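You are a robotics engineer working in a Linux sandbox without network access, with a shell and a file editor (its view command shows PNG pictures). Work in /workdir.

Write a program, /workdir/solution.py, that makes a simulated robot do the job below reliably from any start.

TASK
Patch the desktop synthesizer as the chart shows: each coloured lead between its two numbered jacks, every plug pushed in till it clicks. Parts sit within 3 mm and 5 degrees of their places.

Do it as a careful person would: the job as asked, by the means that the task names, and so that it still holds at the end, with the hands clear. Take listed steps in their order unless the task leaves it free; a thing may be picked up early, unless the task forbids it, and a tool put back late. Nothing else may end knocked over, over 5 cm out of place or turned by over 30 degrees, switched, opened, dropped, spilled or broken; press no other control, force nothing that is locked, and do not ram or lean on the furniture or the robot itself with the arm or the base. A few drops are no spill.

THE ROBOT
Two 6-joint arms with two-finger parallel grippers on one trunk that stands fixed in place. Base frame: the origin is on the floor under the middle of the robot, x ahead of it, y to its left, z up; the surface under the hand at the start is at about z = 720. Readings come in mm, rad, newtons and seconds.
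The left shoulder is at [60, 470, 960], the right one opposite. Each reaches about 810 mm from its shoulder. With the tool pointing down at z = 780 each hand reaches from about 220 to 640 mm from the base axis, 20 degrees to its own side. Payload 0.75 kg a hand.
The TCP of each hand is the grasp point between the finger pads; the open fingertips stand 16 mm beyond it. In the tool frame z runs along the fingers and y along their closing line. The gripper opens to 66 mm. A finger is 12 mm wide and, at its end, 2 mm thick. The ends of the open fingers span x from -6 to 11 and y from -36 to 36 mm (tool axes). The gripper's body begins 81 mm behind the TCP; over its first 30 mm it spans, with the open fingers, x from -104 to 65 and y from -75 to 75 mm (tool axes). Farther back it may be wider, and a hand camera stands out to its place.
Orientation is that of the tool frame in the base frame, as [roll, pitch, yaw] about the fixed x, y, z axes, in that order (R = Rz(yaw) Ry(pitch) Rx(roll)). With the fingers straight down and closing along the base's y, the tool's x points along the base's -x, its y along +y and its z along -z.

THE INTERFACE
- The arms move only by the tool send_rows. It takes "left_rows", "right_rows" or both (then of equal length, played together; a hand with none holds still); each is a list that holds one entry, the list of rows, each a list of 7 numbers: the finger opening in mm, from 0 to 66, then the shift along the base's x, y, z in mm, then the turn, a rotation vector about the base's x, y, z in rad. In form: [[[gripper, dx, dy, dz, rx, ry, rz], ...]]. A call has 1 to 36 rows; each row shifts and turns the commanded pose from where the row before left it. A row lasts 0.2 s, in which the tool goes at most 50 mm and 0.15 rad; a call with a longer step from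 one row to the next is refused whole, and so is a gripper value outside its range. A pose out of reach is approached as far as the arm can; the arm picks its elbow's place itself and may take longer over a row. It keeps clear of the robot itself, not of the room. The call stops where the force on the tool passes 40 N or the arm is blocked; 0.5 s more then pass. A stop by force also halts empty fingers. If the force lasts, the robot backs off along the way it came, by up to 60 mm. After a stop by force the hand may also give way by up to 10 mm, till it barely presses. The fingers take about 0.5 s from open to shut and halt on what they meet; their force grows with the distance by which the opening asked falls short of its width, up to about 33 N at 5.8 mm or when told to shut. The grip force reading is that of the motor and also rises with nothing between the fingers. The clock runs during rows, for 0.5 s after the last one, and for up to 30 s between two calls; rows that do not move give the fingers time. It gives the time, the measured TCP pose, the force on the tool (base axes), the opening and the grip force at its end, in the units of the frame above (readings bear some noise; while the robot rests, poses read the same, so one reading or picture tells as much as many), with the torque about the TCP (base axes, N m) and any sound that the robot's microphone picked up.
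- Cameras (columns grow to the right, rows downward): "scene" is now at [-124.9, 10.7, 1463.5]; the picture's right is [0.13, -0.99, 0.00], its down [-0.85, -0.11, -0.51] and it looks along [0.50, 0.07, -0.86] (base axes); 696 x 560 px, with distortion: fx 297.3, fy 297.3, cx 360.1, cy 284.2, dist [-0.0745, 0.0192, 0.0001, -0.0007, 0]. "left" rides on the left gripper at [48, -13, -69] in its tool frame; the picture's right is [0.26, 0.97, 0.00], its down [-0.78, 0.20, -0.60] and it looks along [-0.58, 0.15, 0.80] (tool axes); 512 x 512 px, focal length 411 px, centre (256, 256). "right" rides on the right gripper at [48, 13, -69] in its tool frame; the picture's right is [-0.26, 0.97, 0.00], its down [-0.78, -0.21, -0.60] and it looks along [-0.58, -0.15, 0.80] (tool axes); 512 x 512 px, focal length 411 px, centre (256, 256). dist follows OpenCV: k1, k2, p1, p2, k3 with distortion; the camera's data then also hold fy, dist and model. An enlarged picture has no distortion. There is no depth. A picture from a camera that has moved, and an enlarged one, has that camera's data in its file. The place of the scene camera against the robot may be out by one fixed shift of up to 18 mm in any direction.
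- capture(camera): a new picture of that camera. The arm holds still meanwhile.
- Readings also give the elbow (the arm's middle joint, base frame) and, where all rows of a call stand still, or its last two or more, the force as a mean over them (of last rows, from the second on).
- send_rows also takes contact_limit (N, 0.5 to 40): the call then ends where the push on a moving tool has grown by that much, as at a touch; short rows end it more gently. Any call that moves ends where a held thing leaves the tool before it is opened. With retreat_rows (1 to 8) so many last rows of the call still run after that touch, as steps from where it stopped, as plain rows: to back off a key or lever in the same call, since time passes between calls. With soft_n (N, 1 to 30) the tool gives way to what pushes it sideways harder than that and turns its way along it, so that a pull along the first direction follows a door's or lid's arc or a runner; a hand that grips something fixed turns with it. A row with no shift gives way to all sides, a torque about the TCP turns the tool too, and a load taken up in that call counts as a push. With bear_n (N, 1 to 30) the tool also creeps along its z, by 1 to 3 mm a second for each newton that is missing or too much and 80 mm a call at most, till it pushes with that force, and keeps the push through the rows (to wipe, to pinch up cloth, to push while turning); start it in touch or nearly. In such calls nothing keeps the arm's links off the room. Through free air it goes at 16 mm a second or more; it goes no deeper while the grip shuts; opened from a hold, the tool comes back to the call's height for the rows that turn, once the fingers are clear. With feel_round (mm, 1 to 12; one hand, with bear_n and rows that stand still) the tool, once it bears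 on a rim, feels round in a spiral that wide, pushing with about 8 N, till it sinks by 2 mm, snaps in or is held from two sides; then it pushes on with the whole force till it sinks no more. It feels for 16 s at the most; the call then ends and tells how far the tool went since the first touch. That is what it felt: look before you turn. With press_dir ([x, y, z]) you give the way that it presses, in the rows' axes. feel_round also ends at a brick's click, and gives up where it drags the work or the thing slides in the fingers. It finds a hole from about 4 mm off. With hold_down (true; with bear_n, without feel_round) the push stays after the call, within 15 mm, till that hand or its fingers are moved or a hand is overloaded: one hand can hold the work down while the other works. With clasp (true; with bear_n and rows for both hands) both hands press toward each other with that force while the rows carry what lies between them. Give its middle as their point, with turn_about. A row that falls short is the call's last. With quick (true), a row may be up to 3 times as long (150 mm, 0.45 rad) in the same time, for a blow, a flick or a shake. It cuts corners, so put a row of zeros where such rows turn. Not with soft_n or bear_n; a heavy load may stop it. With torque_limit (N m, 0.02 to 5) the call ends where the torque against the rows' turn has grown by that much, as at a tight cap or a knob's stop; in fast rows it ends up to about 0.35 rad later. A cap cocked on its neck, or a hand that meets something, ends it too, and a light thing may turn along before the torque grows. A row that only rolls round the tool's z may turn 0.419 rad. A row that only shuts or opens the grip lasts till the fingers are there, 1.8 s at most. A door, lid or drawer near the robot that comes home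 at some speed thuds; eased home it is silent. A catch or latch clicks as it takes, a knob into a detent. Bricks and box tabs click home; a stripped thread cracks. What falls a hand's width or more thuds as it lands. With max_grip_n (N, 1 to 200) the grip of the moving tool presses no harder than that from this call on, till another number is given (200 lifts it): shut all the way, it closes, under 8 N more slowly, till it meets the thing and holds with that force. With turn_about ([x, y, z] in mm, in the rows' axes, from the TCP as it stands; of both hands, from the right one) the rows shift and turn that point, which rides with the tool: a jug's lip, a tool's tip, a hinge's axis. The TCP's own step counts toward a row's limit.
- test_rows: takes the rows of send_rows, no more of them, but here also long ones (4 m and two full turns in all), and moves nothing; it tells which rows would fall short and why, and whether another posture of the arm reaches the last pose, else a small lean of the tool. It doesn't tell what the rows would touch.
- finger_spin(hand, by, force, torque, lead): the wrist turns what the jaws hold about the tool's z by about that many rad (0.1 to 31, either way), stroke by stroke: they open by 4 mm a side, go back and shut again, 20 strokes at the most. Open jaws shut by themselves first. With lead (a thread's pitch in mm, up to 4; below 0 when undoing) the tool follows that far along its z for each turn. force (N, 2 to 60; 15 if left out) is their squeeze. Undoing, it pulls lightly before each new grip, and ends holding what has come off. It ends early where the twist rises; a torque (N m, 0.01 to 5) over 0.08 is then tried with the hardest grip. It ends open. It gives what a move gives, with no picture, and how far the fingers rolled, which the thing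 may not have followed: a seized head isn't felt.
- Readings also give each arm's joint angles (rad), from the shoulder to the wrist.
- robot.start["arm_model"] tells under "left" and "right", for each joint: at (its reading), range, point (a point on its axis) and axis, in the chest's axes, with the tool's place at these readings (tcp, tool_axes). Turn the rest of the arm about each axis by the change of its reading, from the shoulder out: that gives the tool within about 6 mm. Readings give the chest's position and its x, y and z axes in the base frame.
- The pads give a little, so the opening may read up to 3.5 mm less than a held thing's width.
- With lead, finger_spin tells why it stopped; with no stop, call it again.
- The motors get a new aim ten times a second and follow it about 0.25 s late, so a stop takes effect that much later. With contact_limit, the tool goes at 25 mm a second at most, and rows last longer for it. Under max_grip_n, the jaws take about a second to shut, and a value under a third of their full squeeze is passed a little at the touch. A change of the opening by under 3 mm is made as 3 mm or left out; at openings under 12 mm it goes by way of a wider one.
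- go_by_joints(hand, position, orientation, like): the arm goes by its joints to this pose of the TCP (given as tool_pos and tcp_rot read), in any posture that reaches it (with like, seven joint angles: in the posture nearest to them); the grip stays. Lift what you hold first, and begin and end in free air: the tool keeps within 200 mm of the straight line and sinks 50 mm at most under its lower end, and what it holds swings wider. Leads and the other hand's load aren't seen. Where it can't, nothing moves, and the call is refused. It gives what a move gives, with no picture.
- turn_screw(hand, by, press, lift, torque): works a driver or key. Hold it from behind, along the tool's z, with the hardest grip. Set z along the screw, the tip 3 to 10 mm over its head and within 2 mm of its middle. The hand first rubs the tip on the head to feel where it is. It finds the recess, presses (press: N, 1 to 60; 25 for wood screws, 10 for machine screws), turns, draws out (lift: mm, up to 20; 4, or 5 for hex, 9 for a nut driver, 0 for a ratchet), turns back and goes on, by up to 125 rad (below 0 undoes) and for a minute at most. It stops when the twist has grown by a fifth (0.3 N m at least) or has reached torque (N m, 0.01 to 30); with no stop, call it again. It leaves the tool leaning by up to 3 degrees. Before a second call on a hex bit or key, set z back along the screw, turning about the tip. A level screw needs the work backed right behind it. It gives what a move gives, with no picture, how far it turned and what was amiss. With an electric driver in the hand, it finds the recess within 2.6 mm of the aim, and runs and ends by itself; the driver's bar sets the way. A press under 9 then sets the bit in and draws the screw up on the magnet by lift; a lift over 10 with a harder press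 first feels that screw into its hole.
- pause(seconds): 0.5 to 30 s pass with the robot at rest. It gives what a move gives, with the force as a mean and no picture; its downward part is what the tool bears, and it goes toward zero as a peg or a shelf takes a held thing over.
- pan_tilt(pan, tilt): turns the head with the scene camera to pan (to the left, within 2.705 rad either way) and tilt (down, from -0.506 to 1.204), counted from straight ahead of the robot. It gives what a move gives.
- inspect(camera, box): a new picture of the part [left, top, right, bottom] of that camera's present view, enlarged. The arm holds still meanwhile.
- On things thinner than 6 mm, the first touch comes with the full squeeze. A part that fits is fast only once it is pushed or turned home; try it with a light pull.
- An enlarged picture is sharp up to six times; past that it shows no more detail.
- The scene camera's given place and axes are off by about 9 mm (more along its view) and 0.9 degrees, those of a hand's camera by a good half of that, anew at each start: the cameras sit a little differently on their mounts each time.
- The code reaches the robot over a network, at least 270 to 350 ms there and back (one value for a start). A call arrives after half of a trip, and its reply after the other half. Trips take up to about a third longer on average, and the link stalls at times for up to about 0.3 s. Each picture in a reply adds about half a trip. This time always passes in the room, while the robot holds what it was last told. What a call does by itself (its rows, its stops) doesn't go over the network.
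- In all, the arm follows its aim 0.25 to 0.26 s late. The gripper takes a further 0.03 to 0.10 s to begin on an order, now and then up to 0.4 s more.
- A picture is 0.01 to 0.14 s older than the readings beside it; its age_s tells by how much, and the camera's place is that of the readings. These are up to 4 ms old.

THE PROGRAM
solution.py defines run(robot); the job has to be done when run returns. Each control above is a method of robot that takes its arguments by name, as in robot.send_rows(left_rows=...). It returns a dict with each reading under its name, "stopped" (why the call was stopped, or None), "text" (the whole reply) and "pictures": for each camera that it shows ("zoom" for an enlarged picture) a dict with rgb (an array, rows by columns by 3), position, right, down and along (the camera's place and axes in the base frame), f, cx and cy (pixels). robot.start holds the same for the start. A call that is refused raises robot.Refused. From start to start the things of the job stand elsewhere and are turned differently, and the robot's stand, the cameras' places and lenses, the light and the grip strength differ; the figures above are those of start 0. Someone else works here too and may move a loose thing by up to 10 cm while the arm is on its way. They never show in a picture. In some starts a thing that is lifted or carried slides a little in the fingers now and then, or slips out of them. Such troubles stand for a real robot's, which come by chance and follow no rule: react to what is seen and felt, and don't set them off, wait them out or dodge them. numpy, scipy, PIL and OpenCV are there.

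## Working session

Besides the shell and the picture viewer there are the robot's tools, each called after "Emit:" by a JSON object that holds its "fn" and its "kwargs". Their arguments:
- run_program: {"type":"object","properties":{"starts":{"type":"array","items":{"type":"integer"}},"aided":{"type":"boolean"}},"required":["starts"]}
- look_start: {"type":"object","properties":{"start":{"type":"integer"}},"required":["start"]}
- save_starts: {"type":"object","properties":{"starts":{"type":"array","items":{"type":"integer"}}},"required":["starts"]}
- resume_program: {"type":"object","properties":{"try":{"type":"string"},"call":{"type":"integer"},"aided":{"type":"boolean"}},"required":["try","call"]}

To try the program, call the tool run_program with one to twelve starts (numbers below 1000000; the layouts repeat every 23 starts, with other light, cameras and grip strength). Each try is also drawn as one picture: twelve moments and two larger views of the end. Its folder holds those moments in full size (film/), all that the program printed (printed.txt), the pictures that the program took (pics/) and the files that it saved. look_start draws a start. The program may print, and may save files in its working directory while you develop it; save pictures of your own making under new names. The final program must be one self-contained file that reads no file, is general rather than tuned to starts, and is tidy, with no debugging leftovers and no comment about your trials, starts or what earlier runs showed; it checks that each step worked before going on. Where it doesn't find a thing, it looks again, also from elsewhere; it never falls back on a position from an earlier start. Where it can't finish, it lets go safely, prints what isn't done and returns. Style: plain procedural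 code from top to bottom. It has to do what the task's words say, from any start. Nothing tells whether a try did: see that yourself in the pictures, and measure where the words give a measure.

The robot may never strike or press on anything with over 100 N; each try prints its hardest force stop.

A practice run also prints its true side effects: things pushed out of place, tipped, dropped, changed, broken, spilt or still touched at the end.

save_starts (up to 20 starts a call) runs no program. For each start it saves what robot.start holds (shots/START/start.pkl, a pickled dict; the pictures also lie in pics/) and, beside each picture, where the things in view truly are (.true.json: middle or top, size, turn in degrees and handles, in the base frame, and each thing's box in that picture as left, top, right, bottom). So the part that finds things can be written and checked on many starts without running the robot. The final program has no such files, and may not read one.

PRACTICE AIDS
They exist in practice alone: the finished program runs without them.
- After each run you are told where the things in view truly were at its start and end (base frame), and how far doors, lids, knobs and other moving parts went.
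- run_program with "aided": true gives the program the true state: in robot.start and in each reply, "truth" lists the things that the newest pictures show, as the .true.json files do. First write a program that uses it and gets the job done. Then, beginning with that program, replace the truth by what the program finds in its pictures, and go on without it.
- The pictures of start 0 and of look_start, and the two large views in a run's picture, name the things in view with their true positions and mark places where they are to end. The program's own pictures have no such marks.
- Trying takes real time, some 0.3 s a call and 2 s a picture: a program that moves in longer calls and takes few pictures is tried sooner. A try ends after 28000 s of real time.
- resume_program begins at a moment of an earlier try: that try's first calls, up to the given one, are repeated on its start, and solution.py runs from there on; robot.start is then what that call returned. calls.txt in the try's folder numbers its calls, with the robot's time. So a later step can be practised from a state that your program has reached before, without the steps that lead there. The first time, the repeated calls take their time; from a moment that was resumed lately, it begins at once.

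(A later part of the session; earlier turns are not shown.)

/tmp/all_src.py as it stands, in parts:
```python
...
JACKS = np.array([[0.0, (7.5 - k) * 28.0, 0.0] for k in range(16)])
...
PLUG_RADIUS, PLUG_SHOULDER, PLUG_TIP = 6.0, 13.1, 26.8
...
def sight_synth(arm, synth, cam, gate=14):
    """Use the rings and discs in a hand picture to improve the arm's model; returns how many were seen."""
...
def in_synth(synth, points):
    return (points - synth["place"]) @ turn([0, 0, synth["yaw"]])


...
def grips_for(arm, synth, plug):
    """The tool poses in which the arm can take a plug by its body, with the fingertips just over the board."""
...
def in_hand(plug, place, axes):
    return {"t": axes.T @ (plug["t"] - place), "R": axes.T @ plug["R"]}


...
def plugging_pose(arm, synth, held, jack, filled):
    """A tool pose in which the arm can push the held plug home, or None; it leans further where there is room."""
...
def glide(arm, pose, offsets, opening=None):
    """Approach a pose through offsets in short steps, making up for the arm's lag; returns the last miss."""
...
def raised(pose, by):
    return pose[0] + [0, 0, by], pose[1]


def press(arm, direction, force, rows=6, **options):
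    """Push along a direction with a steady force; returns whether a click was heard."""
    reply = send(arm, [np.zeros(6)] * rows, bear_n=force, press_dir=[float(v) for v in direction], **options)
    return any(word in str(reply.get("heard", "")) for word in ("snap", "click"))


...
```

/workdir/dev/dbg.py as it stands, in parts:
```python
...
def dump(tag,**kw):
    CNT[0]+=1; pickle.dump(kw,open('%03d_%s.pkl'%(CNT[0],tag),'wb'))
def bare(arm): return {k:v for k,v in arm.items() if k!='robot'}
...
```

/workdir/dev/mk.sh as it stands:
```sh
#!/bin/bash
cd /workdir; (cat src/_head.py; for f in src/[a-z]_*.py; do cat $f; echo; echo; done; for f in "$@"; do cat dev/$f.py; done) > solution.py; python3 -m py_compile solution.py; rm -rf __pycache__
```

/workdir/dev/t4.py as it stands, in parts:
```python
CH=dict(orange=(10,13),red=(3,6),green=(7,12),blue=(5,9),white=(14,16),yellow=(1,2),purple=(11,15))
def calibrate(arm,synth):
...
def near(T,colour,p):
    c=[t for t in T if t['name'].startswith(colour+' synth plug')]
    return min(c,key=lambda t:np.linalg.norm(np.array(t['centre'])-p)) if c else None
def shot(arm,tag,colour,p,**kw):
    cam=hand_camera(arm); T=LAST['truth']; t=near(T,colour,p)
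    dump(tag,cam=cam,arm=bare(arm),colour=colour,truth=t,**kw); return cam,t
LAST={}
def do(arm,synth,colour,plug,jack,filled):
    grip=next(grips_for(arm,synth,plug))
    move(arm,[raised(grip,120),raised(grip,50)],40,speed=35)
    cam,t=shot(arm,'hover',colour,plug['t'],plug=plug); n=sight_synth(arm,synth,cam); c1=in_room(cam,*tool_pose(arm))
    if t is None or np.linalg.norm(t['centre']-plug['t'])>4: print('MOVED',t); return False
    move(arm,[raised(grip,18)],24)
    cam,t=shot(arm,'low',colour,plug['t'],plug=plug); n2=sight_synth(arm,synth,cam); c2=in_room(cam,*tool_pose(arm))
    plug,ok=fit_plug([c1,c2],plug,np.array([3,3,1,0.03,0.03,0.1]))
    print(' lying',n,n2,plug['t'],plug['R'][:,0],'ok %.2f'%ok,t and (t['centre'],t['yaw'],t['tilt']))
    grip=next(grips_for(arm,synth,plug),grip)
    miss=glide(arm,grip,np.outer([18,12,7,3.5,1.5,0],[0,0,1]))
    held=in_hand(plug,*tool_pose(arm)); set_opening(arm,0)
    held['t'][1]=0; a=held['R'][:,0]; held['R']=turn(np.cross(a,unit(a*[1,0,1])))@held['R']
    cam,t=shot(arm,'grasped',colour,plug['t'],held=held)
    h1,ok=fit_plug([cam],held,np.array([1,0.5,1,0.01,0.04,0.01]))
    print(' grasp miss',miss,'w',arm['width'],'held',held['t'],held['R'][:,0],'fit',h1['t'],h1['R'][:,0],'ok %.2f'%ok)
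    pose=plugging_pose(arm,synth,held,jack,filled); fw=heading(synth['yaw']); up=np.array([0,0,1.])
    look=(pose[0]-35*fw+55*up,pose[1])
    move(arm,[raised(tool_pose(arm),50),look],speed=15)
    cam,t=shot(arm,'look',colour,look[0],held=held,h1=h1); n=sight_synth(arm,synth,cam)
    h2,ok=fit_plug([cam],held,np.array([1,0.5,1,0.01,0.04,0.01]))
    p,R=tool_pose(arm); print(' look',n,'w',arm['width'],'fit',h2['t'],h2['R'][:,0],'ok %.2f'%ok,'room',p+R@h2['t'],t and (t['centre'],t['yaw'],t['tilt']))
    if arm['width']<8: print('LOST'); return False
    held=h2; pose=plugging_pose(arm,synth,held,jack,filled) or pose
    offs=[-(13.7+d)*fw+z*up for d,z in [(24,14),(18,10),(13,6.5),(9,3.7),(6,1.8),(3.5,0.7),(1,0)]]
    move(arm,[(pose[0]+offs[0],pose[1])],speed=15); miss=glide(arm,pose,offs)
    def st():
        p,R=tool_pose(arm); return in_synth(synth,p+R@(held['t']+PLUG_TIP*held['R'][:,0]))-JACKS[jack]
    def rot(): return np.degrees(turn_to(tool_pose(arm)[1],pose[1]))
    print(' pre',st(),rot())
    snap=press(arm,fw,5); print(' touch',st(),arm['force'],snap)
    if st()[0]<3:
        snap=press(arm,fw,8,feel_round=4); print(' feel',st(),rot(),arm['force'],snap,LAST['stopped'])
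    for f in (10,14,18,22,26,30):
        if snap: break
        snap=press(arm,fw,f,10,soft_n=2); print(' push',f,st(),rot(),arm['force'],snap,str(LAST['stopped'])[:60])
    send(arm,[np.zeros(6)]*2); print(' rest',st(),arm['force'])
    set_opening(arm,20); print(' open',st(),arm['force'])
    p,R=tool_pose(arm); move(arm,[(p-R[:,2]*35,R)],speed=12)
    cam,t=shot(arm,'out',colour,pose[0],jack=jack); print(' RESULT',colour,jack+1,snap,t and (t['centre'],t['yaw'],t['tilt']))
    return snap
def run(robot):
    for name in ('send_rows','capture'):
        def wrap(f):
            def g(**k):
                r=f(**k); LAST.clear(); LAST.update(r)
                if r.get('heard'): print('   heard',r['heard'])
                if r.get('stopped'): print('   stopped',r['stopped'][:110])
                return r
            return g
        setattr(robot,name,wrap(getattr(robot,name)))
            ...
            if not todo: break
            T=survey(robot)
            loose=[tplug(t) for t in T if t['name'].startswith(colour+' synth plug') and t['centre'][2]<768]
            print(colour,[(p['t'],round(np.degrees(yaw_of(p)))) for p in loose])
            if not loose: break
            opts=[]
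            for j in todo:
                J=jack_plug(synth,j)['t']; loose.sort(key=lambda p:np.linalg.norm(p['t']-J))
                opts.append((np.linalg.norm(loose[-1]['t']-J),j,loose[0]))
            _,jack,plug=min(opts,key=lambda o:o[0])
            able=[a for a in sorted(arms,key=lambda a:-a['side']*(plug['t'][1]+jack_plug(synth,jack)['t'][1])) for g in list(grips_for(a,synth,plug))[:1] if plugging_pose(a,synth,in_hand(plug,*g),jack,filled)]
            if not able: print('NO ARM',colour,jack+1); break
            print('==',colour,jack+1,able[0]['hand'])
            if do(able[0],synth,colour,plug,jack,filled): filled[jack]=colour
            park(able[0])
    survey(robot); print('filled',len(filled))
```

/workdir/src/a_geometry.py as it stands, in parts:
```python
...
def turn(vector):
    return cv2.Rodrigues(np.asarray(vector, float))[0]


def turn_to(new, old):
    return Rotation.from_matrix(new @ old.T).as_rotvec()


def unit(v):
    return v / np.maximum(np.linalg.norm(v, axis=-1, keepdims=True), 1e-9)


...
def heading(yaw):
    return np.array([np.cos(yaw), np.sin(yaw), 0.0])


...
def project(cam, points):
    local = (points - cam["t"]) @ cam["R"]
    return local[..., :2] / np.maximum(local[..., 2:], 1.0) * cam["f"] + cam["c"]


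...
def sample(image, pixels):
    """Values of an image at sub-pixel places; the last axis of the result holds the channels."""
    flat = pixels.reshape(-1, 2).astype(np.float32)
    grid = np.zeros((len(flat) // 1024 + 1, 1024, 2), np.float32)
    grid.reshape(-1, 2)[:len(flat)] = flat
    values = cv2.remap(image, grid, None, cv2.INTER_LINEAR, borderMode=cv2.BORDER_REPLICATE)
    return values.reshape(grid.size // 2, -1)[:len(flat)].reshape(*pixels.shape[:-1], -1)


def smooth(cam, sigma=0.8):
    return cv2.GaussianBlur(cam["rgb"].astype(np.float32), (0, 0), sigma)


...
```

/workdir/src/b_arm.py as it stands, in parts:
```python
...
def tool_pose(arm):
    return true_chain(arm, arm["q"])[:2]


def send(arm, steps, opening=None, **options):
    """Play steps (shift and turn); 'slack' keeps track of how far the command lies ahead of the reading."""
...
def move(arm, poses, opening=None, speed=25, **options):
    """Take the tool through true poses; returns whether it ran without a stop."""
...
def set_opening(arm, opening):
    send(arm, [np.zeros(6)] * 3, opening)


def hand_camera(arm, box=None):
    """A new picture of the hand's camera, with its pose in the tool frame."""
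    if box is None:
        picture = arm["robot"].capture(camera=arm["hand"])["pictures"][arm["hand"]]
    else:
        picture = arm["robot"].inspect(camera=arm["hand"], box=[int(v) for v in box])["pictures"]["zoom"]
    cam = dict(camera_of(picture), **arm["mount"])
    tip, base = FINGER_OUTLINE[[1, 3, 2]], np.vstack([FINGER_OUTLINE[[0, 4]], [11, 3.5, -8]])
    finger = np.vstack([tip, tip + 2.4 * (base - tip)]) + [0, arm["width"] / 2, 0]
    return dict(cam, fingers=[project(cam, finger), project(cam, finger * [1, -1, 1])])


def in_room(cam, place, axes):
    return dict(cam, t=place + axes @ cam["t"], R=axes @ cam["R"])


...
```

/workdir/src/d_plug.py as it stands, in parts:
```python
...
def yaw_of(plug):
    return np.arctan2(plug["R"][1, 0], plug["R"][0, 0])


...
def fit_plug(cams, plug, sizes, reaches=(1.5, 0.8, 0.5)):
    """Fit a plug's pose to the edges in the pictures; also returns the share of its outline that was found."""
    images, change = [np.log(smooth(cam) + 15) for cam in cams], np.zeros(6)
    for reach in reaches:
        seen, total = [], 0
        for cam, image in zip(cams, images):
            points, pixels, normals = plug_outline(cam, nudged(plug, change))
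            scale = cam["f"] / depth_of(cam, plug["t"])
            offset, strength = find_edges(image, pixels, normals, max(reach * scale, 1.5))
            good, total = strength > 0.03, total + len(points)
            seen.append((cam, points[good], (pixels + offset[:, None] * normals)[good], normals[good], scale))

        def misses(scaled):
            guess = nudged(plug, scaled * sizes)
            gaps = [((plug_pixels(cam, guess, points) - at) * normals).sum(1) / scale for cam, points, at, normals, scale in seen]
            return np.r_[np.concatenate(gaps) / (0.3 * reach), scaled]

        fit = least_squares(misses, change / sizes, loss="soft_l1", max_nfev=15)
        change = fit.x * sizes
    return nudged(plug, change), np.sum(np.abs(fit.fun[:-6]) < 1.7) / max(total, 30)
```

View /workdir/pics/v.png

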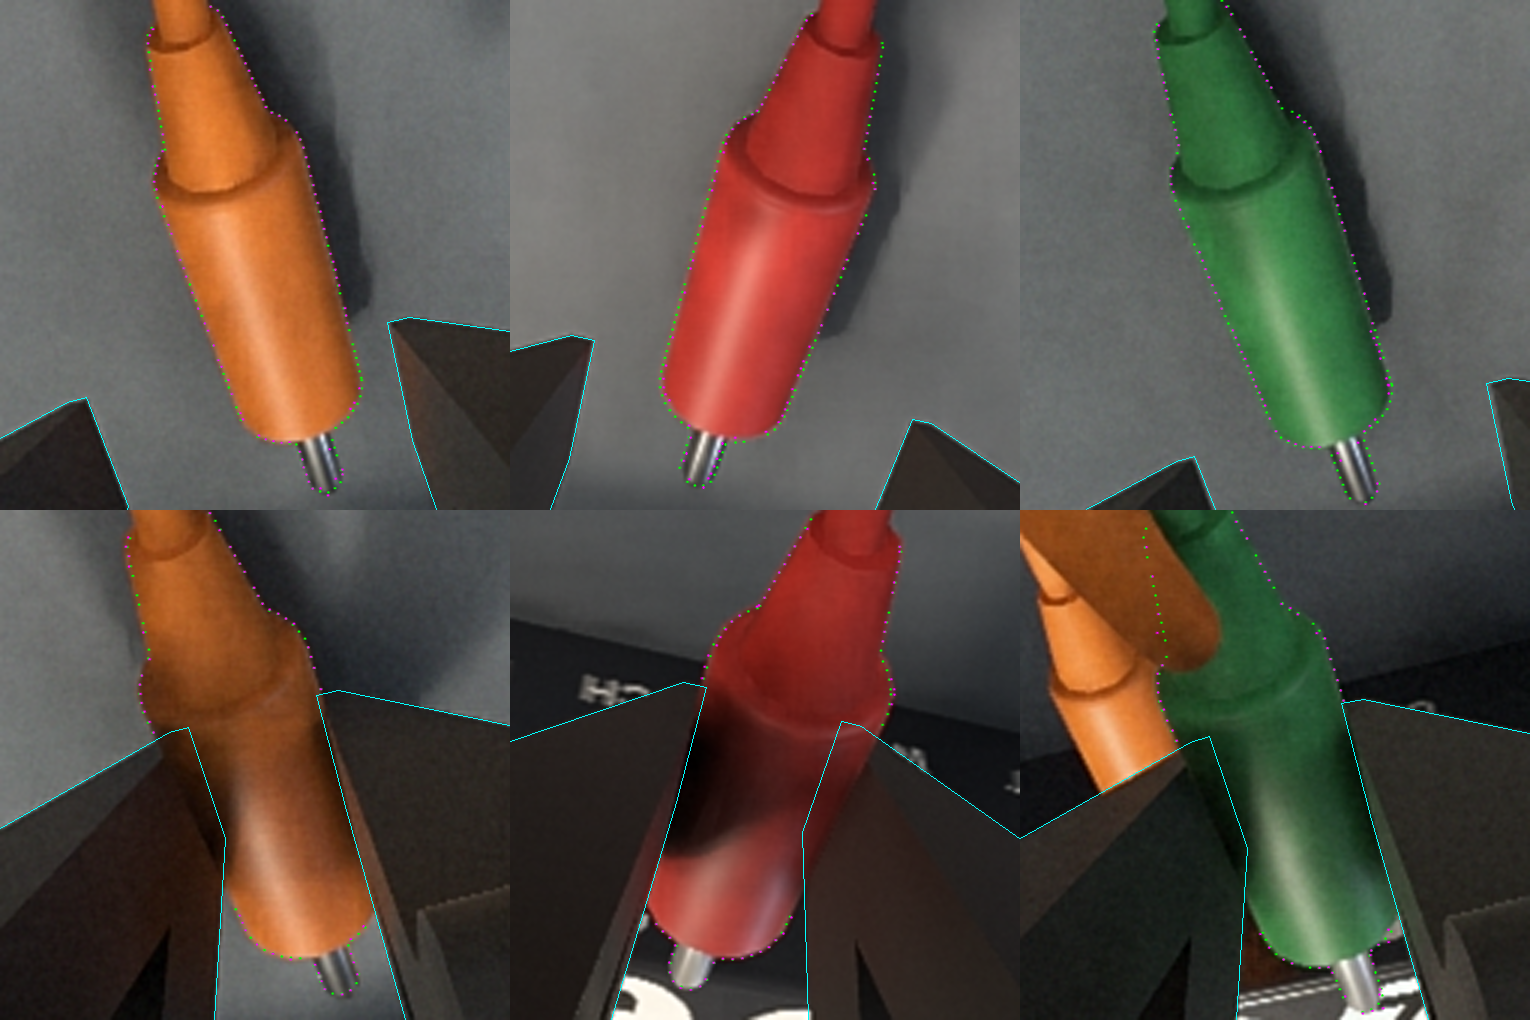

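```bash
cd /workdir && python3 - <<'EOF'
s=open('src/d_plug.py').read()
s=s.replace('[np.log(smooth(cam) + 15) for cam in cams]','[smooth(cam) for cam in cams]').replace('strength > 0.03','strength > 3')
open('src/d_plug.py','w').write(s)
s=open('src/a_geometry.py').read()
s=s.replace('''    return values.reshape(grid.size // 2, -1)[:len(flat)].reshape(*pixels.shape[:-1], -1)''','''    values = values.reshape(grid.size // 2, -1)
    return values[:len(flat)].reshape(*pixels.shape[:-1], values.shape[1])''')
open('src/a_geometry.py','w').write(s)
s=open('src/b_arm.py').read()
s=s.replace('''    if box is None:
        picture = arm["robot"].capture(camera=arm["hand"])["pictures"][arm["hand"]]
    else:
        picture = arm["robot"].inspect(camera=arm["hand"], box=[int(v) for v in box])["pictures"]["zoom"]
''','''    if box is None:
        reply = arm["robot"].capture(camera=arm["hand"])
    else:
        reply = arm["robot"].inspect(camera=arm["hand"], box=[int(v) for v in box])
    picture = reply["pictures"][arm["hand"] if box is None else "zoom"]
''')
open('src/b_arm.py','w').write(s)
t=open('dev/t4.py').read()
a=t.index('def do('); b=t.index('def run(')
t=t[:a]+'''def do(arm,synth,colour,plug,jack,filled):
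    grip=next(grips_for(arm,synth,plug))
    def viewing(dist,row):
        pt=arm['mount']['t']+dist*unit(arm['mount']['R']@[0,row,1]); pt[1]=0
        return plug['t']-grip[1]@pt,grip[1]
    v=viewing(150,-0.33)
    move(arm,[raised(v,70),v],44,speed=35); r0=arm['read'][0]
    cam,t=shot(arm,'hover',colour,plug['t'],plug=plug); n=sight_synth(arm,synth,cam); c1=in_room(cam,*tool_pose(arm))
    if DBG[0]: DBG[0]=0; print(LAST.keys(),r0,LAST.get(arm['hand']+'_tool_pos'),LAST['pictures'][arm['hand']]['position'])
    if t is None or np.linalg.norm(t['centre']-plug['t'])>4: print('MOVED',t); return False
    back=-heading(yaw_of(plug)); up=np.array([0,0,1.])
    move(arm,[(grip[0]+18*up+9*back,grip[1])],24)
    cam,t=shot(arm,'low',colour,plug['t'],plug=plug); n2=sight_synth(arm,synth,cam); c2=in_room(cam,*tool_pose(arm))
    plug,ok=fit_plug([c2],plug,np.array([3,3,0.1,0.02,0.02,0.1]))
    print(' lying',n,n2,plug['t'],plug['R'][:,0],'ok %.2f'%ok,t and (t['centre'],t['yaw'],t['tilt']))
    grip=next(grips_for(arm,synth,plug),grip)
    miss=glide(arm,grip,np.outer([18,12,7,3.5,1.5,0],up+0.5*back))
    held=in_hand(plug,*tool_pose(arm)); set_opening(arm,0)
    held['t'][1]=0; a=held['R'][:,0]; held['R']=turn(np.cross(a,unit(a*[1,0,1])))@held['R']
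    def zoom(tag):
        c=project(cam0,held['t']-3*held['R'][:,0]); z=hand_camera(arm,np.r_[c-100,c+100].clip(0,511)); dump(tag,cam=z,held=held,colour=colour,arm=bare(arm),truth=near(LAST['truth'],colour,tool_pose(arm)[0])); return z
    cam0=dict(cam); 
    h1,ok=fit_plug([zoom('grasped')],held,np.array([1,0.5,1,0.01,0.04,0.01]),(1.5,0.8,0.4,0.25))
    print(' grasp miss',miss,'w',arm['width'],'held',held['t'],held['R'][:,0],'fit',h1['t'],h1['R'][:,0],'ok %.2f'%ok)
    pose=plugging_pose(arm,synth,held,jack,filled); fw=heading(synth['yaw'])
    look=(pose[0]-35*fw+55*up,pose[1])
    move(arm,[raised(tool_pose(arm),50),look],speed=15)
    h2,ok=fit_plug([zoom('carried')],held,np.array([1,0.5,1,0.01,0.04,0.01]),(1.5,0.8,0.4,0.25))
    cam,t=shot(arm,'look',colour,look[0],held=held,h1=h1); n=sight_synth(arm,synth,cam)
    p,R=tool_pose(arm); print(' look',n,'w',arm['width'],'fit',h2['t'],h2['R'][:,0],'ok %.2f'%ok,'room',p+R@h2['t'],t and (t['centre'],t['yaw'],t['tilt']))
    if arm['width']<8: print('LOST'); return False
    held=h2; pose=plugging_pose(arm,synth,held,jack,filled) or pose
    offs=[-(13.7+d)*fw+z*up for d,z in [(24,12),(18,8),(13,4.5),(9,2.2),(6,0.8),(3.5,0.2),(1,0)]]
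    move(arm,[(pose[0]+offs[0],pose[1])],speed=15); miss=glide(arm,pose,offs)
    tip=held['t']+PLUG_TIP*held['R'][:,0]
    def st():
        p,R=tool_pose(arm); return in_synth(synth,p+R@tip)-JACKS[jack]
    def rot(): return np.degrees(turn_to(tool_pose(arm)[1],pose[1]))
    free=arm['slack'].copy(); hole=np.zeros(3); locked=False; felt=False; snap=False
    for k in range(26):
        s=st(); ex=arm['slack']-free
        print('  %2d'%k,s,'rot',rot(),'ex',ex[:3],np.degrees(ex[3:]),'F',arm['force'])
        if snap or np.linalg.norm(arm['force'])>35 or s[0]>19: break
        if s[0]<2.5 and ex[0]>4.5 and not felt:
            send(arm,[np.r_[-ex[:3]*0.6,0,0,0]]*1); snap=press(arm,fw,4,feel_round=3); felt=True; free=np.zeros(6); hole=st()*[0,1,1]; locked=True; print('  FEEL'); continue
        if s[0]>4.5 and not locked: hole=s*[0,0.7,0.7]; locked=True
        step=np.r_[1.8*fw+0.5*(hole-s)*[0,1,1],-0.6*np.radians(rot())]
        r=send(arm,[step/2]*2); snap='snap' in str(r.get('heard'))
        if r['stopped']: break
    if not LAST['stopped']: send(arm,[(free*0.5-arm['slack'])/2]*2)
    print(' rest',st(),arm['force'])
    set_opening(arm,20); print(' open',st(),arm['force'])
    p,R=tool_pose(arm); move(arm,[(p-R[:,2]*35,R)],speed=12)
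    cam,t=shot(arm,'out',colour,pose[0],jack=jack); print(' RESULT',colour,jack+1,snap,t and (t['centre'],t['yaw'],t['tilt']))
    return True
DBG=[1]
'''+t[b:]
t=t.replace("for name in ('send_rows','capture'):","for name in ('send_rows','capture','inspect'):")
t=t.replace("opts.append((np.linalg.norm(loose[-1]['t']-J),j,loose[0]))","cross=len(loose)>1 and (loose[0]['t'][1]>loose[1]['t'][1])!=(j==js[0]); opts.append((np.linalg.norm(loose[-1]['t']-J)+100*cross,j,loose[0]))")
t=t.replace("CH=dict(orange=(10,13),red=(3,6),green=(7,12),blue=(5,9),white=(14,16),yellow=(1,2),purple=(11,15))","CH=dict(orange=(10,13),red=(3,6),green=(7,12),white=(14,16))")
open('dev/t4.py','w').write(t)
EOF
dev/mk.sh dbg t4
```

```text
(no output)
```

Emit:
{"fn": "run_program", "kwargs": {"starts": [2], "aided": true}}

```text
start 2: the program ran to its end; ended at 575 s after 436 calls; force stops 0; side effects: none; picture: runs/021_start2/film.png
truly, at the start (base frame, mm): yellow synth plug middle [354.0, 322.0, 754.0], turned -90.0 degrees; yellow synth plug middle [354.0, 258.0, 754.0], turned -90.0 degrees; red synth plug middle [354.0, 82.0, 754.0], turned -90.0 degrees; red synth plug middle [354.0, 18.0, 754.0], turned -90.0 degrees; blue synth plug middle [354.0, 202.0, 754.0], turned -90.0 degrees; blue synth plug middle [354.0, 138.0, 754.0], turned -90.0 degrees; green synth plug middle [354.0, -158.0, 754.0], turned -90.0 degrees; green synth plug middle [354.0, -222.0, 754.0], turned -90.0 degrees; orange synth plug middle [354.0, -38.0, 754.0], turned -90.0 degrees; orange synth plug middle [354.0, -102.0, 754.0], turned -90.0 degrees; purple synth plug middle [354.0, -398.0, 754.0], turned -90.0 degrees; purple synth plug middle [354.0, -462.0, 754.0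], turned -90.0 degrees; white synth plug middle [354.0, -278.0, 754.0], turned -90.0 degrees; white synth plug middle [354.0, -342.0, 754.0], turned -90.0 degrees; blue synth lead middle [269.0, 170.0, 751.0]; red synth lead middle [269.0, 50.0, 751.0]
truly, at the end (base frame, mm): yellow synth plug middle [354.0, 322.0, 754.0], turned -90.0 degrees; yellow synth plug middle [354.0, 258.0, 754.0], turned -89.0 degrees; red synth plug middle [409.0, 84.0, 778.0], turned -89.0 degrees; red synth plug middle [408.0, 0.0, 777.0], turned -89.0 degrees; blue synth plug middle [354.0, 202.0, 754.0], turned -90.0 degrees; blue synth plug middle [354.0, 138.0, 754.0], turned -90.0 degrees; green synth plug middle [410.0, -168.0, 777.0], turned -91.0 degrees; green synth plug middle [408.0, -29.0, 777.0], turned -88.0 degrees; orange synth plug middle [409.0, -112.0, 777.0], turned -90.0 degrees; orange synth plug middle [415.0, -196.0, 778.0], turned -90.0 degrees; purple synth plug middle [354.0, -398.0, 754.0], turned -90.0 degrees; purple synth plug middle [354.0, -462.0, 754.0], turned -90.0 degrees; white synth plug middle [415.0, -224.0, 778.0], turned -90.0 degrees; white synth plug middle [415.0, -280.0, 778.0], turned -90.0 degrees; purple synth lead middle [269.0, -430.0, 751.0]; yellow synth lead middle [269.0, 290.0, 751.0]
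0.34] ex [ 0.9  -0.39  0.8 ] [ 0.17 -0.35 -0.19] F [-7.7 -4.1  3.1]
   4 [ 3.63  0.7  -0.85] rot [ 0.07  0.27 -0.12] ex [ 2.4  -0.93  1.28] [ 0.07 -0.51  0.06] F [-8.4 -4.2  6.1]
   5 [ 4.05  0.92 -0.92] rot [-0.04  0.22 -0.04] ex [ 3.8  -1.48  1.8 ] [ 0.14 -0.62  0.06] F [-11.7  -6.    6.1]
   6 [ 4.23  0.98 -0.9 ] rot [-0.21  0.38  0.24] ex [ 5.4  -1.94  2.16] [ 0.32 -0.93 -0.2 ] F [-12.8  -4.7   4.5]
   7 [ 5.3   1.03 -0.97] rot [-0.3   0.15 -0.14] ex [ 6.2  -2.63  2.82] [ 0.55 -0.93  0.04] F [-15.  -7.   8.]
   8 [ 7.58  0.79 -1.09] rot [ 0.07 -0.06  0.52] ex [ 5.7  -2.08  3.16] [ 0.37 -0.78 -0.53] F [-11.4  -4.8   4.4]
   9 [ 8.56  0.98 -1.19] rot [ 0.17  0.16 -0.08] ex [ 6.5  -2.62  3.37] [ 0.21 -0.97 -0.25] F [-14.2  -6.4   4.9]
  10 [ 8.75  1.03 -1.27] rot [ 0.05  0.32 -0.07] ex [ 8.1  -2.85  3.62] [ 0.21 -1.24 -0.22] F [-15.9  -5.6   3.5]
  11 [ 9.4   0.79 -1.37] rot [-0.21  0.15  0.12] ex [ 9.3  -2.7   4.11] [ 0.46 -1.27 -0.36] F [-15.6  -4.2   7.3]
  12 [10.    1.09 -2.17] rot [-0.32  0.15  0.14] ex [10.5  -3.04  5.26] [ 0.69 -1.37 -0.45] F [-22.1  -8.3   8.2]
  13 [10.08  1.02 -2.42] rot [-0.32  0.26  0.02] ex [12.2  -3.23  6.2 ] [ 0.88 -1.57 -0.42] F [-20.4  -6.7   8.2]
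  14 [10.16  1.12 -2.48] rot [-0.33  0.38  0.08] ex [13.9  -3.47  7.08] [ 1.07 -1.84 -0.5 ] F [-23.9  -8.2   5.6]
  15 [10.26  1.12 -2.48] rot [-0.33  0.38  0.08] ex [15.6  -3.67  7.98] [ 1.27 -2.07 -0.54] F [-22.1  -5.9   9.3]
  16 [10.35  1.13 -2.51] rot [-0.33  0.43  0.13] ex [17.3  -3.87  8.88] [ 1.46 -2.35 -0.65] F [-26.8  -8.9   8.2]
  17 [10.82  1.4  -2.72] rot [-0.12  0.44  0.15] ex [18.6  -4.28  9.99] [ 1.45 -2.6  -0.75] F [-22.2  -5.1   8. ]
  18 [10.93  1.31 -2.72] rot [-0.06  0.44 -0.06] ex [20.3  -4.62 11.01] [ 1.46 -2.86 -0.63] F [-26.5  -7.3   5.8]
  19 [12.56  1.13 -2.38] rot [ 0.16  0.16 -0.03] ex [20.5  -4.61 11.83] [ 1.29 -2.83 -0.62] F [-23.1  -5.9   4. ]
  20 [12.66  1.21 -2.38] rot [0.16 0.16 0.14] ex [22.2  -4.82 12.68] [ 1.2  -2.93 -0.77] F [-26.1  -6.9   4. ]
  21 [14.53  1.15 -2.4 ] rot [-0.11  0.04 -0.13] ex [22.2  -5.17 13.63] [ 1.37 -2.92 -0.57] F [-28.8 -10.3   7.3]
  22 [16.77  0.89 -1.59] rot [-0.34  0.03  0.07] ex [21.8  -5.08 13.69] [ 1.66 -2.95 -0.7 ] F [-28.5  -9.    1.6]
   heard snap
  23 [19.72  0.52 -1.29] rot [-0.34 -0.14  0.07] ex [20.7  -4.77 13.94] [ 1.86 -2.79 -0.74] F [-25.2  -7.3   1.7]
 rest [20.15  0.34 -1.28] [1.9 2.6 3.9]
 open [20.3   0.2  -1.01] [1.5 0.9 0. ]
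 RESULT white 16 True ([415.0, -280.0, 778.0], -90.0, 91)
filled 8
```

```bash
cd /workdir; cut -c1-200 runs/021_start2/printed.txt | sed 's/; the commanded pose.*//; s/stopped in row . (\(left\|right\) hand): //g' | sed -n '13,95p'; grep RESULT runs/021_start2/printed.txt
```

```text
orange [(array([354., -38., 754.]), 0), (array([ 354., -102.,  754.]), 0)]
== orange 13 right
dict_keys(['stopped', 'text', 'taken', 'truth', 'pictures']) [ 322.8 -107.3  819.5] None [253.8 -93.7 867.4]
 lying 8 3 [ 354.48 -101.86  753.96] [ 1.   -0.   -0.01] ok 0.82 ([354.0, -102.0, 754.0], -90.0, 90)
 grasp miss [ 0.27  0.26 -0.74] w 10.5 held [ 1.07  0.   13.19] [-0.94  0.    0.35] fit [ 1.58 -0.05 13.81] [-0.94 -0.01  0.34] ok 0.80
 look 2 w 10.5 fit [ 1.74  0.01 13.4 ] [-0.94 -0.01  0.35] ok 0.89 room [ 373.41 -198.24  826.88] ([373.0, -200.0, 827.0], -90.0, 90)
   0 [-0.74  1.17 -0.06] rot [-0.34  0.07  0.82] ex [0. 0. 0.] [0. 0. 0.] F [-6.8 -5.6  2.2]
   1 [ 0.1   0.18 -0.21] rot [-0.45  0.18  0.31] ex [1.   0.12 0.13] [ 0.32 -0.15  0.02] F [-5.8 -4.8  4.1]
   2 [ 1.79  0.6  -0.83] rot [-0.24  0.18  0.04] ex [ 1.1  -0.47  0.84] [ 0.37 -0.26  0.1 ] F [-5.8 -5.8  2.4]
   3 [ 2.57  1.05 -0.62] rot [-0.14  0.35 -0.05] ex [ 2.1  -1.27  0.95] [ 0.4  -0.53  0.16] F [-8.4 -7.7  2.9]
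   4 [ 3.61  0.96 -0.64] rot [-0.08  0.18 -0.31] ex [ 2.9  -1.8   1.36] [ 0.44 -0.57  0.45] F [-2.9 -2.   4.2]
   5 [ 3.8   0.92 -0.64] rot [-0.08  0.18 -0.19] ex [ 4.5  -2.18  1.68] [ 0.48 -0.68  0.52] F [-7.5 -4.5  4.1]
   6 [ 4.5   0.77 -0.45] rot [-0.19  0.18 -0.01] ex [ 5.6  -2.44  1.8 ] [ 0.64 -0.78  0.45] F [-6.3 -4.3  3. ]
   7 [ 6.38  0.73 -0.62] rot [-0.2   0.07  0.34] ex [ 5.5  -2.62  2.22] [ 0.76 -0.77  0.11] F [-8.6 -6.1  3.3]
   8 [ 7.36  0.81 -0.72] rot [0.12 0.08 0.11] ex [ 6.3  -2.83  2.42] [ 0.55 -0.81  0.13] F [-9.6 -6.3  4.3]
   9 [ 7.82  0.79 -0.79] rot [0.11 0.19 0.34] ex [ 7.6  -2.88  2.56] [ 0.48 -0.97 -0.16] F [-10.5  -6.8   3.5]
  10 [ 8.78  0.66 -0.63] rot [ 0.18  0.07 -0.22] ex [ 8.5  -3.11  2.64] [ 0.35 -0.97  0.19] F [-12.9  -8.2   3.2]
  11 [ 9.61  0.52 -0.58] rot [ 0.13 -0.04 -0.29] ex [ 9.5  -3.08  2.74] [ 0.3 -0.9  0.4] F [-13.2  -8.2   5.2]
   heard snap
  12 [12.98  0.88 -0.95] rot [-0.11  0.01  0.25] ex [ 7.9  -3.29  3.11] [ 0.45 -0.94  0.02] F [-13.4  -8.8   6. ]
 rest [13.18  0.78 -0.85] [0.3 1.2 3.2]
 open [13.08  0.69 -0.94] [-0.4  0.3  0.7]
 RESULT orange 13 True ([411.0, -196.0, 778.0], -90.0, 90)
orange [(array([358., -42., 754.]), 47)]
== orange 10 right
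 lying 10 4 [357.76 -43.99 754.03] [ 0.69  0.72 -0.03] ok 0.85 ([358.0, -42.0, 754.0], -43.0, 90)
 grasp miss [-0.98 -0.26 -0.14] w 10.5 held [ 1.88  0.   12.27] [-0.93 -0.    0.37] fit [ 1.34 -0.07 13.59] [-0.94  0.    0.34] ok 0.78
 look 2 w 10.8 fit [ 1.47 -0.06 13.37] [-0.94  0.01  0.33] ok 0.76 room [ 373.45 -114.84  821.54] ([373.0, -115.0, 822.0], -89.0, 91)
   0 [-0.21  0.41 -0.48] rot [-0.47  0.07  0.21] ex [0. 0. 0.] [0. 0. 0.] F [-6.3 -7.7  2.5]
   1 [ 1.    1.04 -0.29] rot [-0.47  0.07  0.09] ex [ 0.6  -0.91  0.04] [ 0.28 -0.04 -0.01] F [-5.8 -8.2  2.1]
   2 [ 2.26  0.58 -0.98] rot [ 0.02  0.58 -0.15] ex [ 1.   -1.03  0.58] [ 0.05 -0.59  0.17] F [0.8 2.  3.2]
   3 [ 2.38  0.54 -1.02] rot [ 0.02  0.47 -0.26] ex [ 2.7  -1.31  1.18] [ 0.05 -0.83  0.38] F [-1.6  1.3  3.1]
   4 [ 2.39  0.64 -0.96] rot [ 0.02  0.36 -0.09] ex [ 4.5  -1.58  1.69] [ 0.04 -0.99  0.37] F [-6.8 -5.6  3.8]
   5 [ 3.35  0.67 -0.71] rot [-0.09  0.08  0.17] ex [ 5.4  -1.8   2.07] [ 0.14 -0.93  0.17] F [-5.  -1.4  4.2]
   6 [ 3.35  0.7  -0.81] rot [-0.26  0.08  0.51] ex [ 7.2  -2.04  2.52] [ 0.36 -0.97 -0.28] F [-12.1  -9.9   2.6]
   7 [ 3.65  0.68 -0.84] rot [-0.26  0.13  0.28] ex [ 8.7  -2.49  2.93] [ 0.51 -1.08 -0.36] F [-10.4  -7.3   4.5]
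   8 [ 3.83  0.8  -0.97] rot [-0.09  0.19  0.05] ex [10.3  -3.03  3.45] [ 0.5  -1.22 -0.29] F [-10.3  -7.1   3.9]
   9 [ 4.03  0.7  -0.97] rot [-0.09  0.19  0.05] ex [11.9  -3.33  3.94] [ 0.56 -1.33 -0.32] F [-11.7  -8.    4.1]
  10 [ 4.13  0.7  -0.98] rot [-0.09  0.19  0.05] ex [13.6  -3.68  4.42] [ 0.61 -1.44 -0.35] F [-12.9  -9.7   3.7]
  11 [ 4.34  0.67 -0.97] rot [-0.15  0.19  0.03] ex [15.2  -4.02  4.91] [ 0.72 -1.56 -0.36] F [-17.6 -12.6   4.2]
  12 [ 4.83  0.75 -1.01] rot [-0.27  0.24  0.27] ex [16.5  -4.36  5.4 ] [ 0.92 -1.73 -0.63] F [-17.  -12.3   5.2]
  13 [ 7.87  0.66 -0.67] rot [ 0.12 -0.04 -0.16] ex [15.3  -4.47  5.35] [ 0.7  -1.58 -0.35] F [-11.9  -6.    4.2]
  14 [ 8.07  0.66 -0.87] rot [ 0.12 -0.04 -0.16] ex [16.9  -4.54  5.53] [ 0.63 -1.56 -0.25] F [-17.8 -13.8   4.5]
  15 [ 8.46  0.96 -1.  ] rot [ 0.01  0.02 -0.09] ex [18.3  -4.91  5.72] [ 0.67 -1.6  -0.23] F [-22.1 -15.5   6.8]
  16 [ 8.67  1.11 -1.23] rot [-0.16  0.07 -0.09] ex [19.9  -5.32  6.07] [ 0.83 -1.67 -0.18] F [-22.6 -17.5   7. ]
  17 [ 8.76  1.19 -1.39] rot [-0.27  0.18 -0.02] ex [21.6  -5.72  6.43] [ 1.03 -1.83 -0.2 ] F [-23.3 -17.8   8.1]
  18 [ 8.84  1.28 -1.55] rot [-0.27  0.29 -0.02] ex [23.3  -6.15  6.87] [ 1.19 -2.05 -0.19] F [-21.6 -15.8   6.8]
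  19 [ 9.22  1.24 -2.18] rot [-0.07  0.7   0.33] ex [24.6  -6.33  7.69] [ 1.14 -2.62 -0.54] F [-19.3 -10.9   8.9]
  20 [ 9.92  0.97 -2.88] rot [-0.07  0.7   0.15] ex [25.7  -6.49  9.13] [ 1.18 -3.04 -0.56] F [-23.5 -13.7  11.3]
  21 [10.51  0.84 -2.86] rot [-0.05  0.3  -0.23] ex [27.   -6.71 10.42] [ 1.22 -3.06 -0.25] F [-19.3 -10.3   8. ]
  22 [10.84  0.92 -3.  ] rot [-0.22  0.19  0.  ] ex [28.5  -6.86 11.7 ] [ 1.43 -3.13 -0.33] F [-22.4 -12.1   7.9]
  23 [10.93  1.14 -3.  ] rot [-0.28  0.19  0.27] ex [30.2  -7.16 12.85] [ 1.63 -3.24 -0.6 ] F [-27.5 -18.3   6.7]
  24 [11.04  0.98 -3.  ] rot [-0.28  0.19  0.15] ex [31.9  -7.37 14.  ] [ 1.79 -3.35 -0.65] F [-28.3 -19.4   7.4]
 rest [10.92  0.73 -2.95] [1.9 5.6 5.7]
 open [10.6   0.78 -2.91] [-1.8 -0.7  0.3]
 RESULT orange 10 False ([407.0, -112.0, 777.0], -91.0, 94)
red [(array([354.,  82., 754.]), 0), (array([354.,  18., 754.]), 0)]
== red 3 left
 lying 8 3 [353.89  81.96 753.59] [ 1.   -0.   -0.02] ok 0.68 ([354.0, 82.0, 754.0], -90.0, 90)
 grasp miss [-1.15  0.45 -0.83] w 10.5 held [ 2.44  0.   12.79] [-0.93  0.    0.36] fit [ 2.14  0.09 13.45] [-0.94 -0.    0.33] ok 0.79
 look 2 w 10.5 fit [ 2.13  0.05 13.4 ] [-0.94 -0.    0.33] ok 0.83 room [371.41  88.8  820.65] ([372.0, 88.0, 822.0], -90.0, 91)
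   0 [-1.33 -0.83  0.15] rot [ 0.16  0.23 -0.3 ] ex [0. 0. 0.] [0. 0. 0.] F [-6.2 10.5  1. ]
   1 [ 0.39 -0.31  0.06] rot [ 0.21  0.22 -0.29] ex [ 0.1  -0.08  0.03] [-0.15 -0.14  0.16] F [-6.5 10.5  2.2]
   2 [ 1.48  0.72 -0.35] rot [0.06 0.25 0.28] ex [ 0.8  -0.73  0.4 ] [-0.11 -0.28 -0.23] F [-7.1  8.7  3.1]
   3 [ 2.53  0.1  -0.4 ] rot [0.05 0.13 0.17] ex [ 1.6  -0.49  0.67] [-0.14 -0.31 -0.29] F [-8.9 10.7  3.4]
   4 [ 3.18 -0.22 -0.77] rot [0.16 0.26 0.36] ex [ 2.7  -0.14  1.17] [-0.29 -0.5  -0.6 ] F [-6.3  7.5  2.6]
   5 [ 3.93 -0.33 -0.71] rot [0.05 0.14 0.33] ex [3.8  0.07 1.56] [-0.28 -0.55 -0.78] F [-8.3  6.4  5.5]
   6 [ 4.02 -0.34 -0.82] rot [0.16 0.14 0.25] ex [5.5  0.23 2.01] [-0.42 -0.62 -0.9 ] F [-10.5  12.1   5. ]
   7 [ 4.68 -0.45 -0.67] rot [ 0.14  0.1  -0.2 ] ex [6.7  0.3  2.32] [-0.51 -0.7  -0.6 ] F [-9.2  8.2  6.1]
   8 [ 4.77 -0.59 -0.78] rot [ 0.24  0.09 -0.34] ex [8.4  0.47 2.52] [-0.7  -0.76 -0.34] F [-13.6  13.6   8.5]
   9 [ 4.86 -0.58 -0.9 ] rot [ 0.14  0.21 -0.21] ex [10.1   0.61  2.78] [-0.75 -0.94 -0.27] F [-13.7  12.9   6.7]
  10 [ 8.41 -0.37 -1.26] rot [-0.26  0.07 -0.27] ex [8.5  0.44 3.49] [-0.45 -0.97 -0.06] F [-14.5  15.5   5.4]
  11 [ 9.2  -0.39 -1.17] rot [-0.14 -0.02 -0.01] ex [9.5  0.67 3.79] [-0.39 -0.89 -0.17] F [-16.3  16.9   6.7]
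  12 [ 9.17 -0.35 -1.22] rot [0.13 0.27 0.11] ex [11.2   0.71  4.04] [-0.59 -1.15 -0.32] F [-17.7  17.7   7.2]
  13 [ 9.51 -0.43 -1.3 ] rot [ 0.28  0.49 -0.03] ex [12.6   0.72  4.41] [-0.84 -1.53 -0.27] F [-19.2  18.7   6.9]
  14 [ 9.84 -0.34 -1.16] rot [0.18 0.39 0.17] ex [14.1   0.78  4.73] [-0.89 -1.72 -0.44] F [-16.3  14.1   8.4]
  15 [ 9.84 -0.44 -1.16] rot [0.18 0.39 0.17] ex [15.9   0.89  5.07] [-1.   -1.95 -0.55] F [-17.9  14.9   9.6]
  16 [10.26 -0.55 -1.33] rot [0.29 0.23 0.21] ex [17.3   1.16  5.62] [-1.21 -2.01 -0.69] F [-17.8  13.2  10. ]
  17 [10.71 -0.56 -1.78] rot [0.29 0.1  0.11] ex [18.7   1.27  6.55] [-1.38 -2.03 -0.7 ] F [-22.6  22.2  10.7]
  18 [10.92 -0.56 -2.17] rot [0.29 0.1  0.11] ex [20.3   1.4   7.61] [-1.55 -2.09 -0.77] F [-20.8  17.7  10.4]
  19 [11.03 -0.55 -2.27] rot [ 0.39  0.09 -0.14] ex [22.    1.42  8.56] [-1.84 -2.14 -0.59] F [-25.1  21.3   9.6]
  20 [11.73 -0.81 -2.71] rot [ 0.21  0.39 -0.44] ex [23.1   1.54  9.86] [-1.93 -2.54 -0.2 ] F [-21.4  14.6   8.9]
  21 [12.69 -0.86 -2.84] rot [-0.01  0.28 -0.27] ex [24.    1.89 11.18] [-1.83 -2.68 -0.09] F [-25.   19.6   9.6]
 RESULT orange 13 True ([411.0, -196.0, 778.0], -90.0, 90)
 RESULT orange 10 False ([407.0, -112.0, 777.0], -91.0, 94)
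 RESULT red 3 False ([408.0, 84.0, 778.0], -90.0, 91)
 RESULT red 6 False ([406.0, 0.0, 777.0], -90.0, 93)
 RESULT green 12 False ([408.0, -168.0, 777.0], -90.0, 93)
 RESULT green 7 False ([407.0, -28.0, 776.0], -90.0, 94)
 RESULT white 14 True ([413.0, -224.0, 778.0], -90.0, 90)
 RESULT white 16 True ([415.0, -280.0, 778.0], -90.0, 91)
```

```bash
cd /workdir; ls -la --time-style=full-iso runs/021_start2 | awk '{print $7,$9}' | sed -n '4,8p;55,70p' | tr '\n' ' '; echo; awk '$4=="capture" && prev=="inspect"{print} {prev=$4}' runs/021_start2/calls.txt | tr '\n' ';'; ls runs/021_start2/*look.pkl; grep -E '^==|look|grasp' runs/021_start2/printed.txt | cut -c1-170
```

```text
07:22:13.246060739 001_wide.pkl 07:22:15.344260825 002_chart.pkl 07:22:59.119179885 003_scene.pkl 07:23:03.171965764 004_hover.pkl 07:23:04.988857996 005_low.pkl 07:39:53.721443000 052_scene.pkl 07:39:57.346099631 053_hover.pkl 07:39:59.519539685 054_low.pkl 07:40:09.774100085 055_grasped.pkl 07:40:22.498758375 056_carried.pkl 07:40:23.694239684 057_look.pkl 07:42:37.068454414 058_out.pkl 07:42:41.904034806 059_scene.pkl 00:00:00.000000000 calls.txt 07:42:58.802106263 film 00:00:00.000000000 film.png 07:42:41.889974507 pics 07:42:41.904034806 printed.txt 07:22:06.956315165 solution.py 
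52 73.7 s capture;92 127.8 s capture;144 195.5 s capture;194 261.3 s capture;240 321.6 s capture;291 388.9 s capture;345 459.2 s capture;399 528.0 s capture;runs/021_start2/008_look.pkl
runs/021_start2/015_look.pkl
runs/021_start2/022_look.pkl
runs/021_start2/029_look.pkl
runs/021_start2/036_look.pkl
runs/021_start2/043_look.pkl
runs/021_start2/050_look.pkl
runs/021_start2/057_look.pkl
== orange 13 right
 grasp miss [ 0.27  0.26 -0.74] w 10.5 held [ 1.07  0.   13.19] [-0.94  0.    0.35] fit [ 1.58 -0.05 13.81] [-0.94 -0.01  0.34] ok 0.80
 look 2 w 10.5 fit [ 1.74  0.01 13.4 ] [-0.94 -0.01  0.35] ok 0.89 room [ 373.41 -198.24  826.88] ([373.0, -200.0, 827.0], -90.0, 90)
== orange 10 right
 grasp miss [-0.98 -0.26 -0.14] w 10.5 held [ 1.88  0.   12.27] [-0.93 -0.    0.37] fit [ 1.34 -0.07 13.59] [-0.94  0.    0.34] ok 0.78
 look 2 w 10.8 fit [ 1.47 -0.06 13.37] [-0.94  0.01  0.33] ok 0.76 room [ 373.45 -114.84  821.54] ([373.0, -115.0, 822.0], -89.0, 91)
== red 3 left
 grasp miss [-1.15  0.45 -0.83] w 10.5 held [ 2.44  0.   12.79] [-0.93  0.    0.36] fit [ 2.14  0.09 13.45] [-0.94 -0.    0.33] ok 0.79
 look 2 w 10.5 fit [ 2.13  0.05 13.4 ] [-0.94 -0.    0.33] ok 0.83 room [371.41  88.8  820.65] ([372.0, 88.0, 822.0], -90.0, 91)
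== red 6 left
 grasp miss [-0.29 -0.68  0.16] w 10.5 held [ 1.23  0.   12.17] [-0.94  0.    0.35] fit [ 1.13  0.11 13.3 ] [-0.94  0.    0.34] ok 0.74
 look 5 w 10.5 fit [ 1.16  0.09 13.33] [-0.94 -0.    0.34] ok 0.76 room [374.01   1.94 833.17] ([374.0, 2.0, 834.0], -91.0, 90)
== green 12 right
 grasp miss [0.46 0.68 0.15] w 10.5 held [ 0.56  0.   12.41] [-0.94  0.    0.35] fit [ 0.74 -0.03 12.86] [-0.94 -0.    0.34] ok 0.81
 look 1 w 10.5 fit [ 0.79 -0.04 12.71] [-0.94 -0.    0.34] ok 0.85 room [ 370.41 -173.69  822.36] ([370.0, -174.0, 823.0], -90.0, 90)
== green 7 right
 grasp miss [-0.02  0.5  -0.64] w 10.5 held [ 1.34  0.   13.  ] [-0.93 -0.    0.36] fit [ 1.23  0.03 13.37] [-0.94  0.    0.35] ok 0.75
 look 2 w 10.5 fit [ 1.27  0.05 13.06] [-0.94  0.    0.35] ok 0.84 room [374.36 -33.35 829.57] ([375.0, -33.0, 829.0], -89.0, 91)
== white 14 right
 grasp miss [0.27 0.73 0.06] w 10.5 held [ 0.83  0.   12.44] [-0.93 -0.    0.36] fit [ 0.82 -0.05 12.98] [-0.94  0.    0.34] ok 0.88
 look 1 w 10.5 fit [ 0.87 -0.   12.75] [-0.94 -0.    0.35] ok 0.91 room [ 371.09 -227.51  832.32] ([371.0, -228.0, 833.0], -90.0, 91)
== white 16 right
 grasp miss [-1.08 -1.18 -0.7 ] w 10.5 held [ 1.62  0.   12.94] [-0.94 -0.    0.35] fit [ 1.7   0.01 13.68] [-0.94 -0.    0.35] ok 0.91
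 look 0 w 10.5 fit [ 1.64 -0.01 13.76] [-0.94 -0.01  0.35] ok 0.79 room [ 371.12 -285.34  825.4 ] ([371.0, -286.0, 826.0], -90.0, 90)
```

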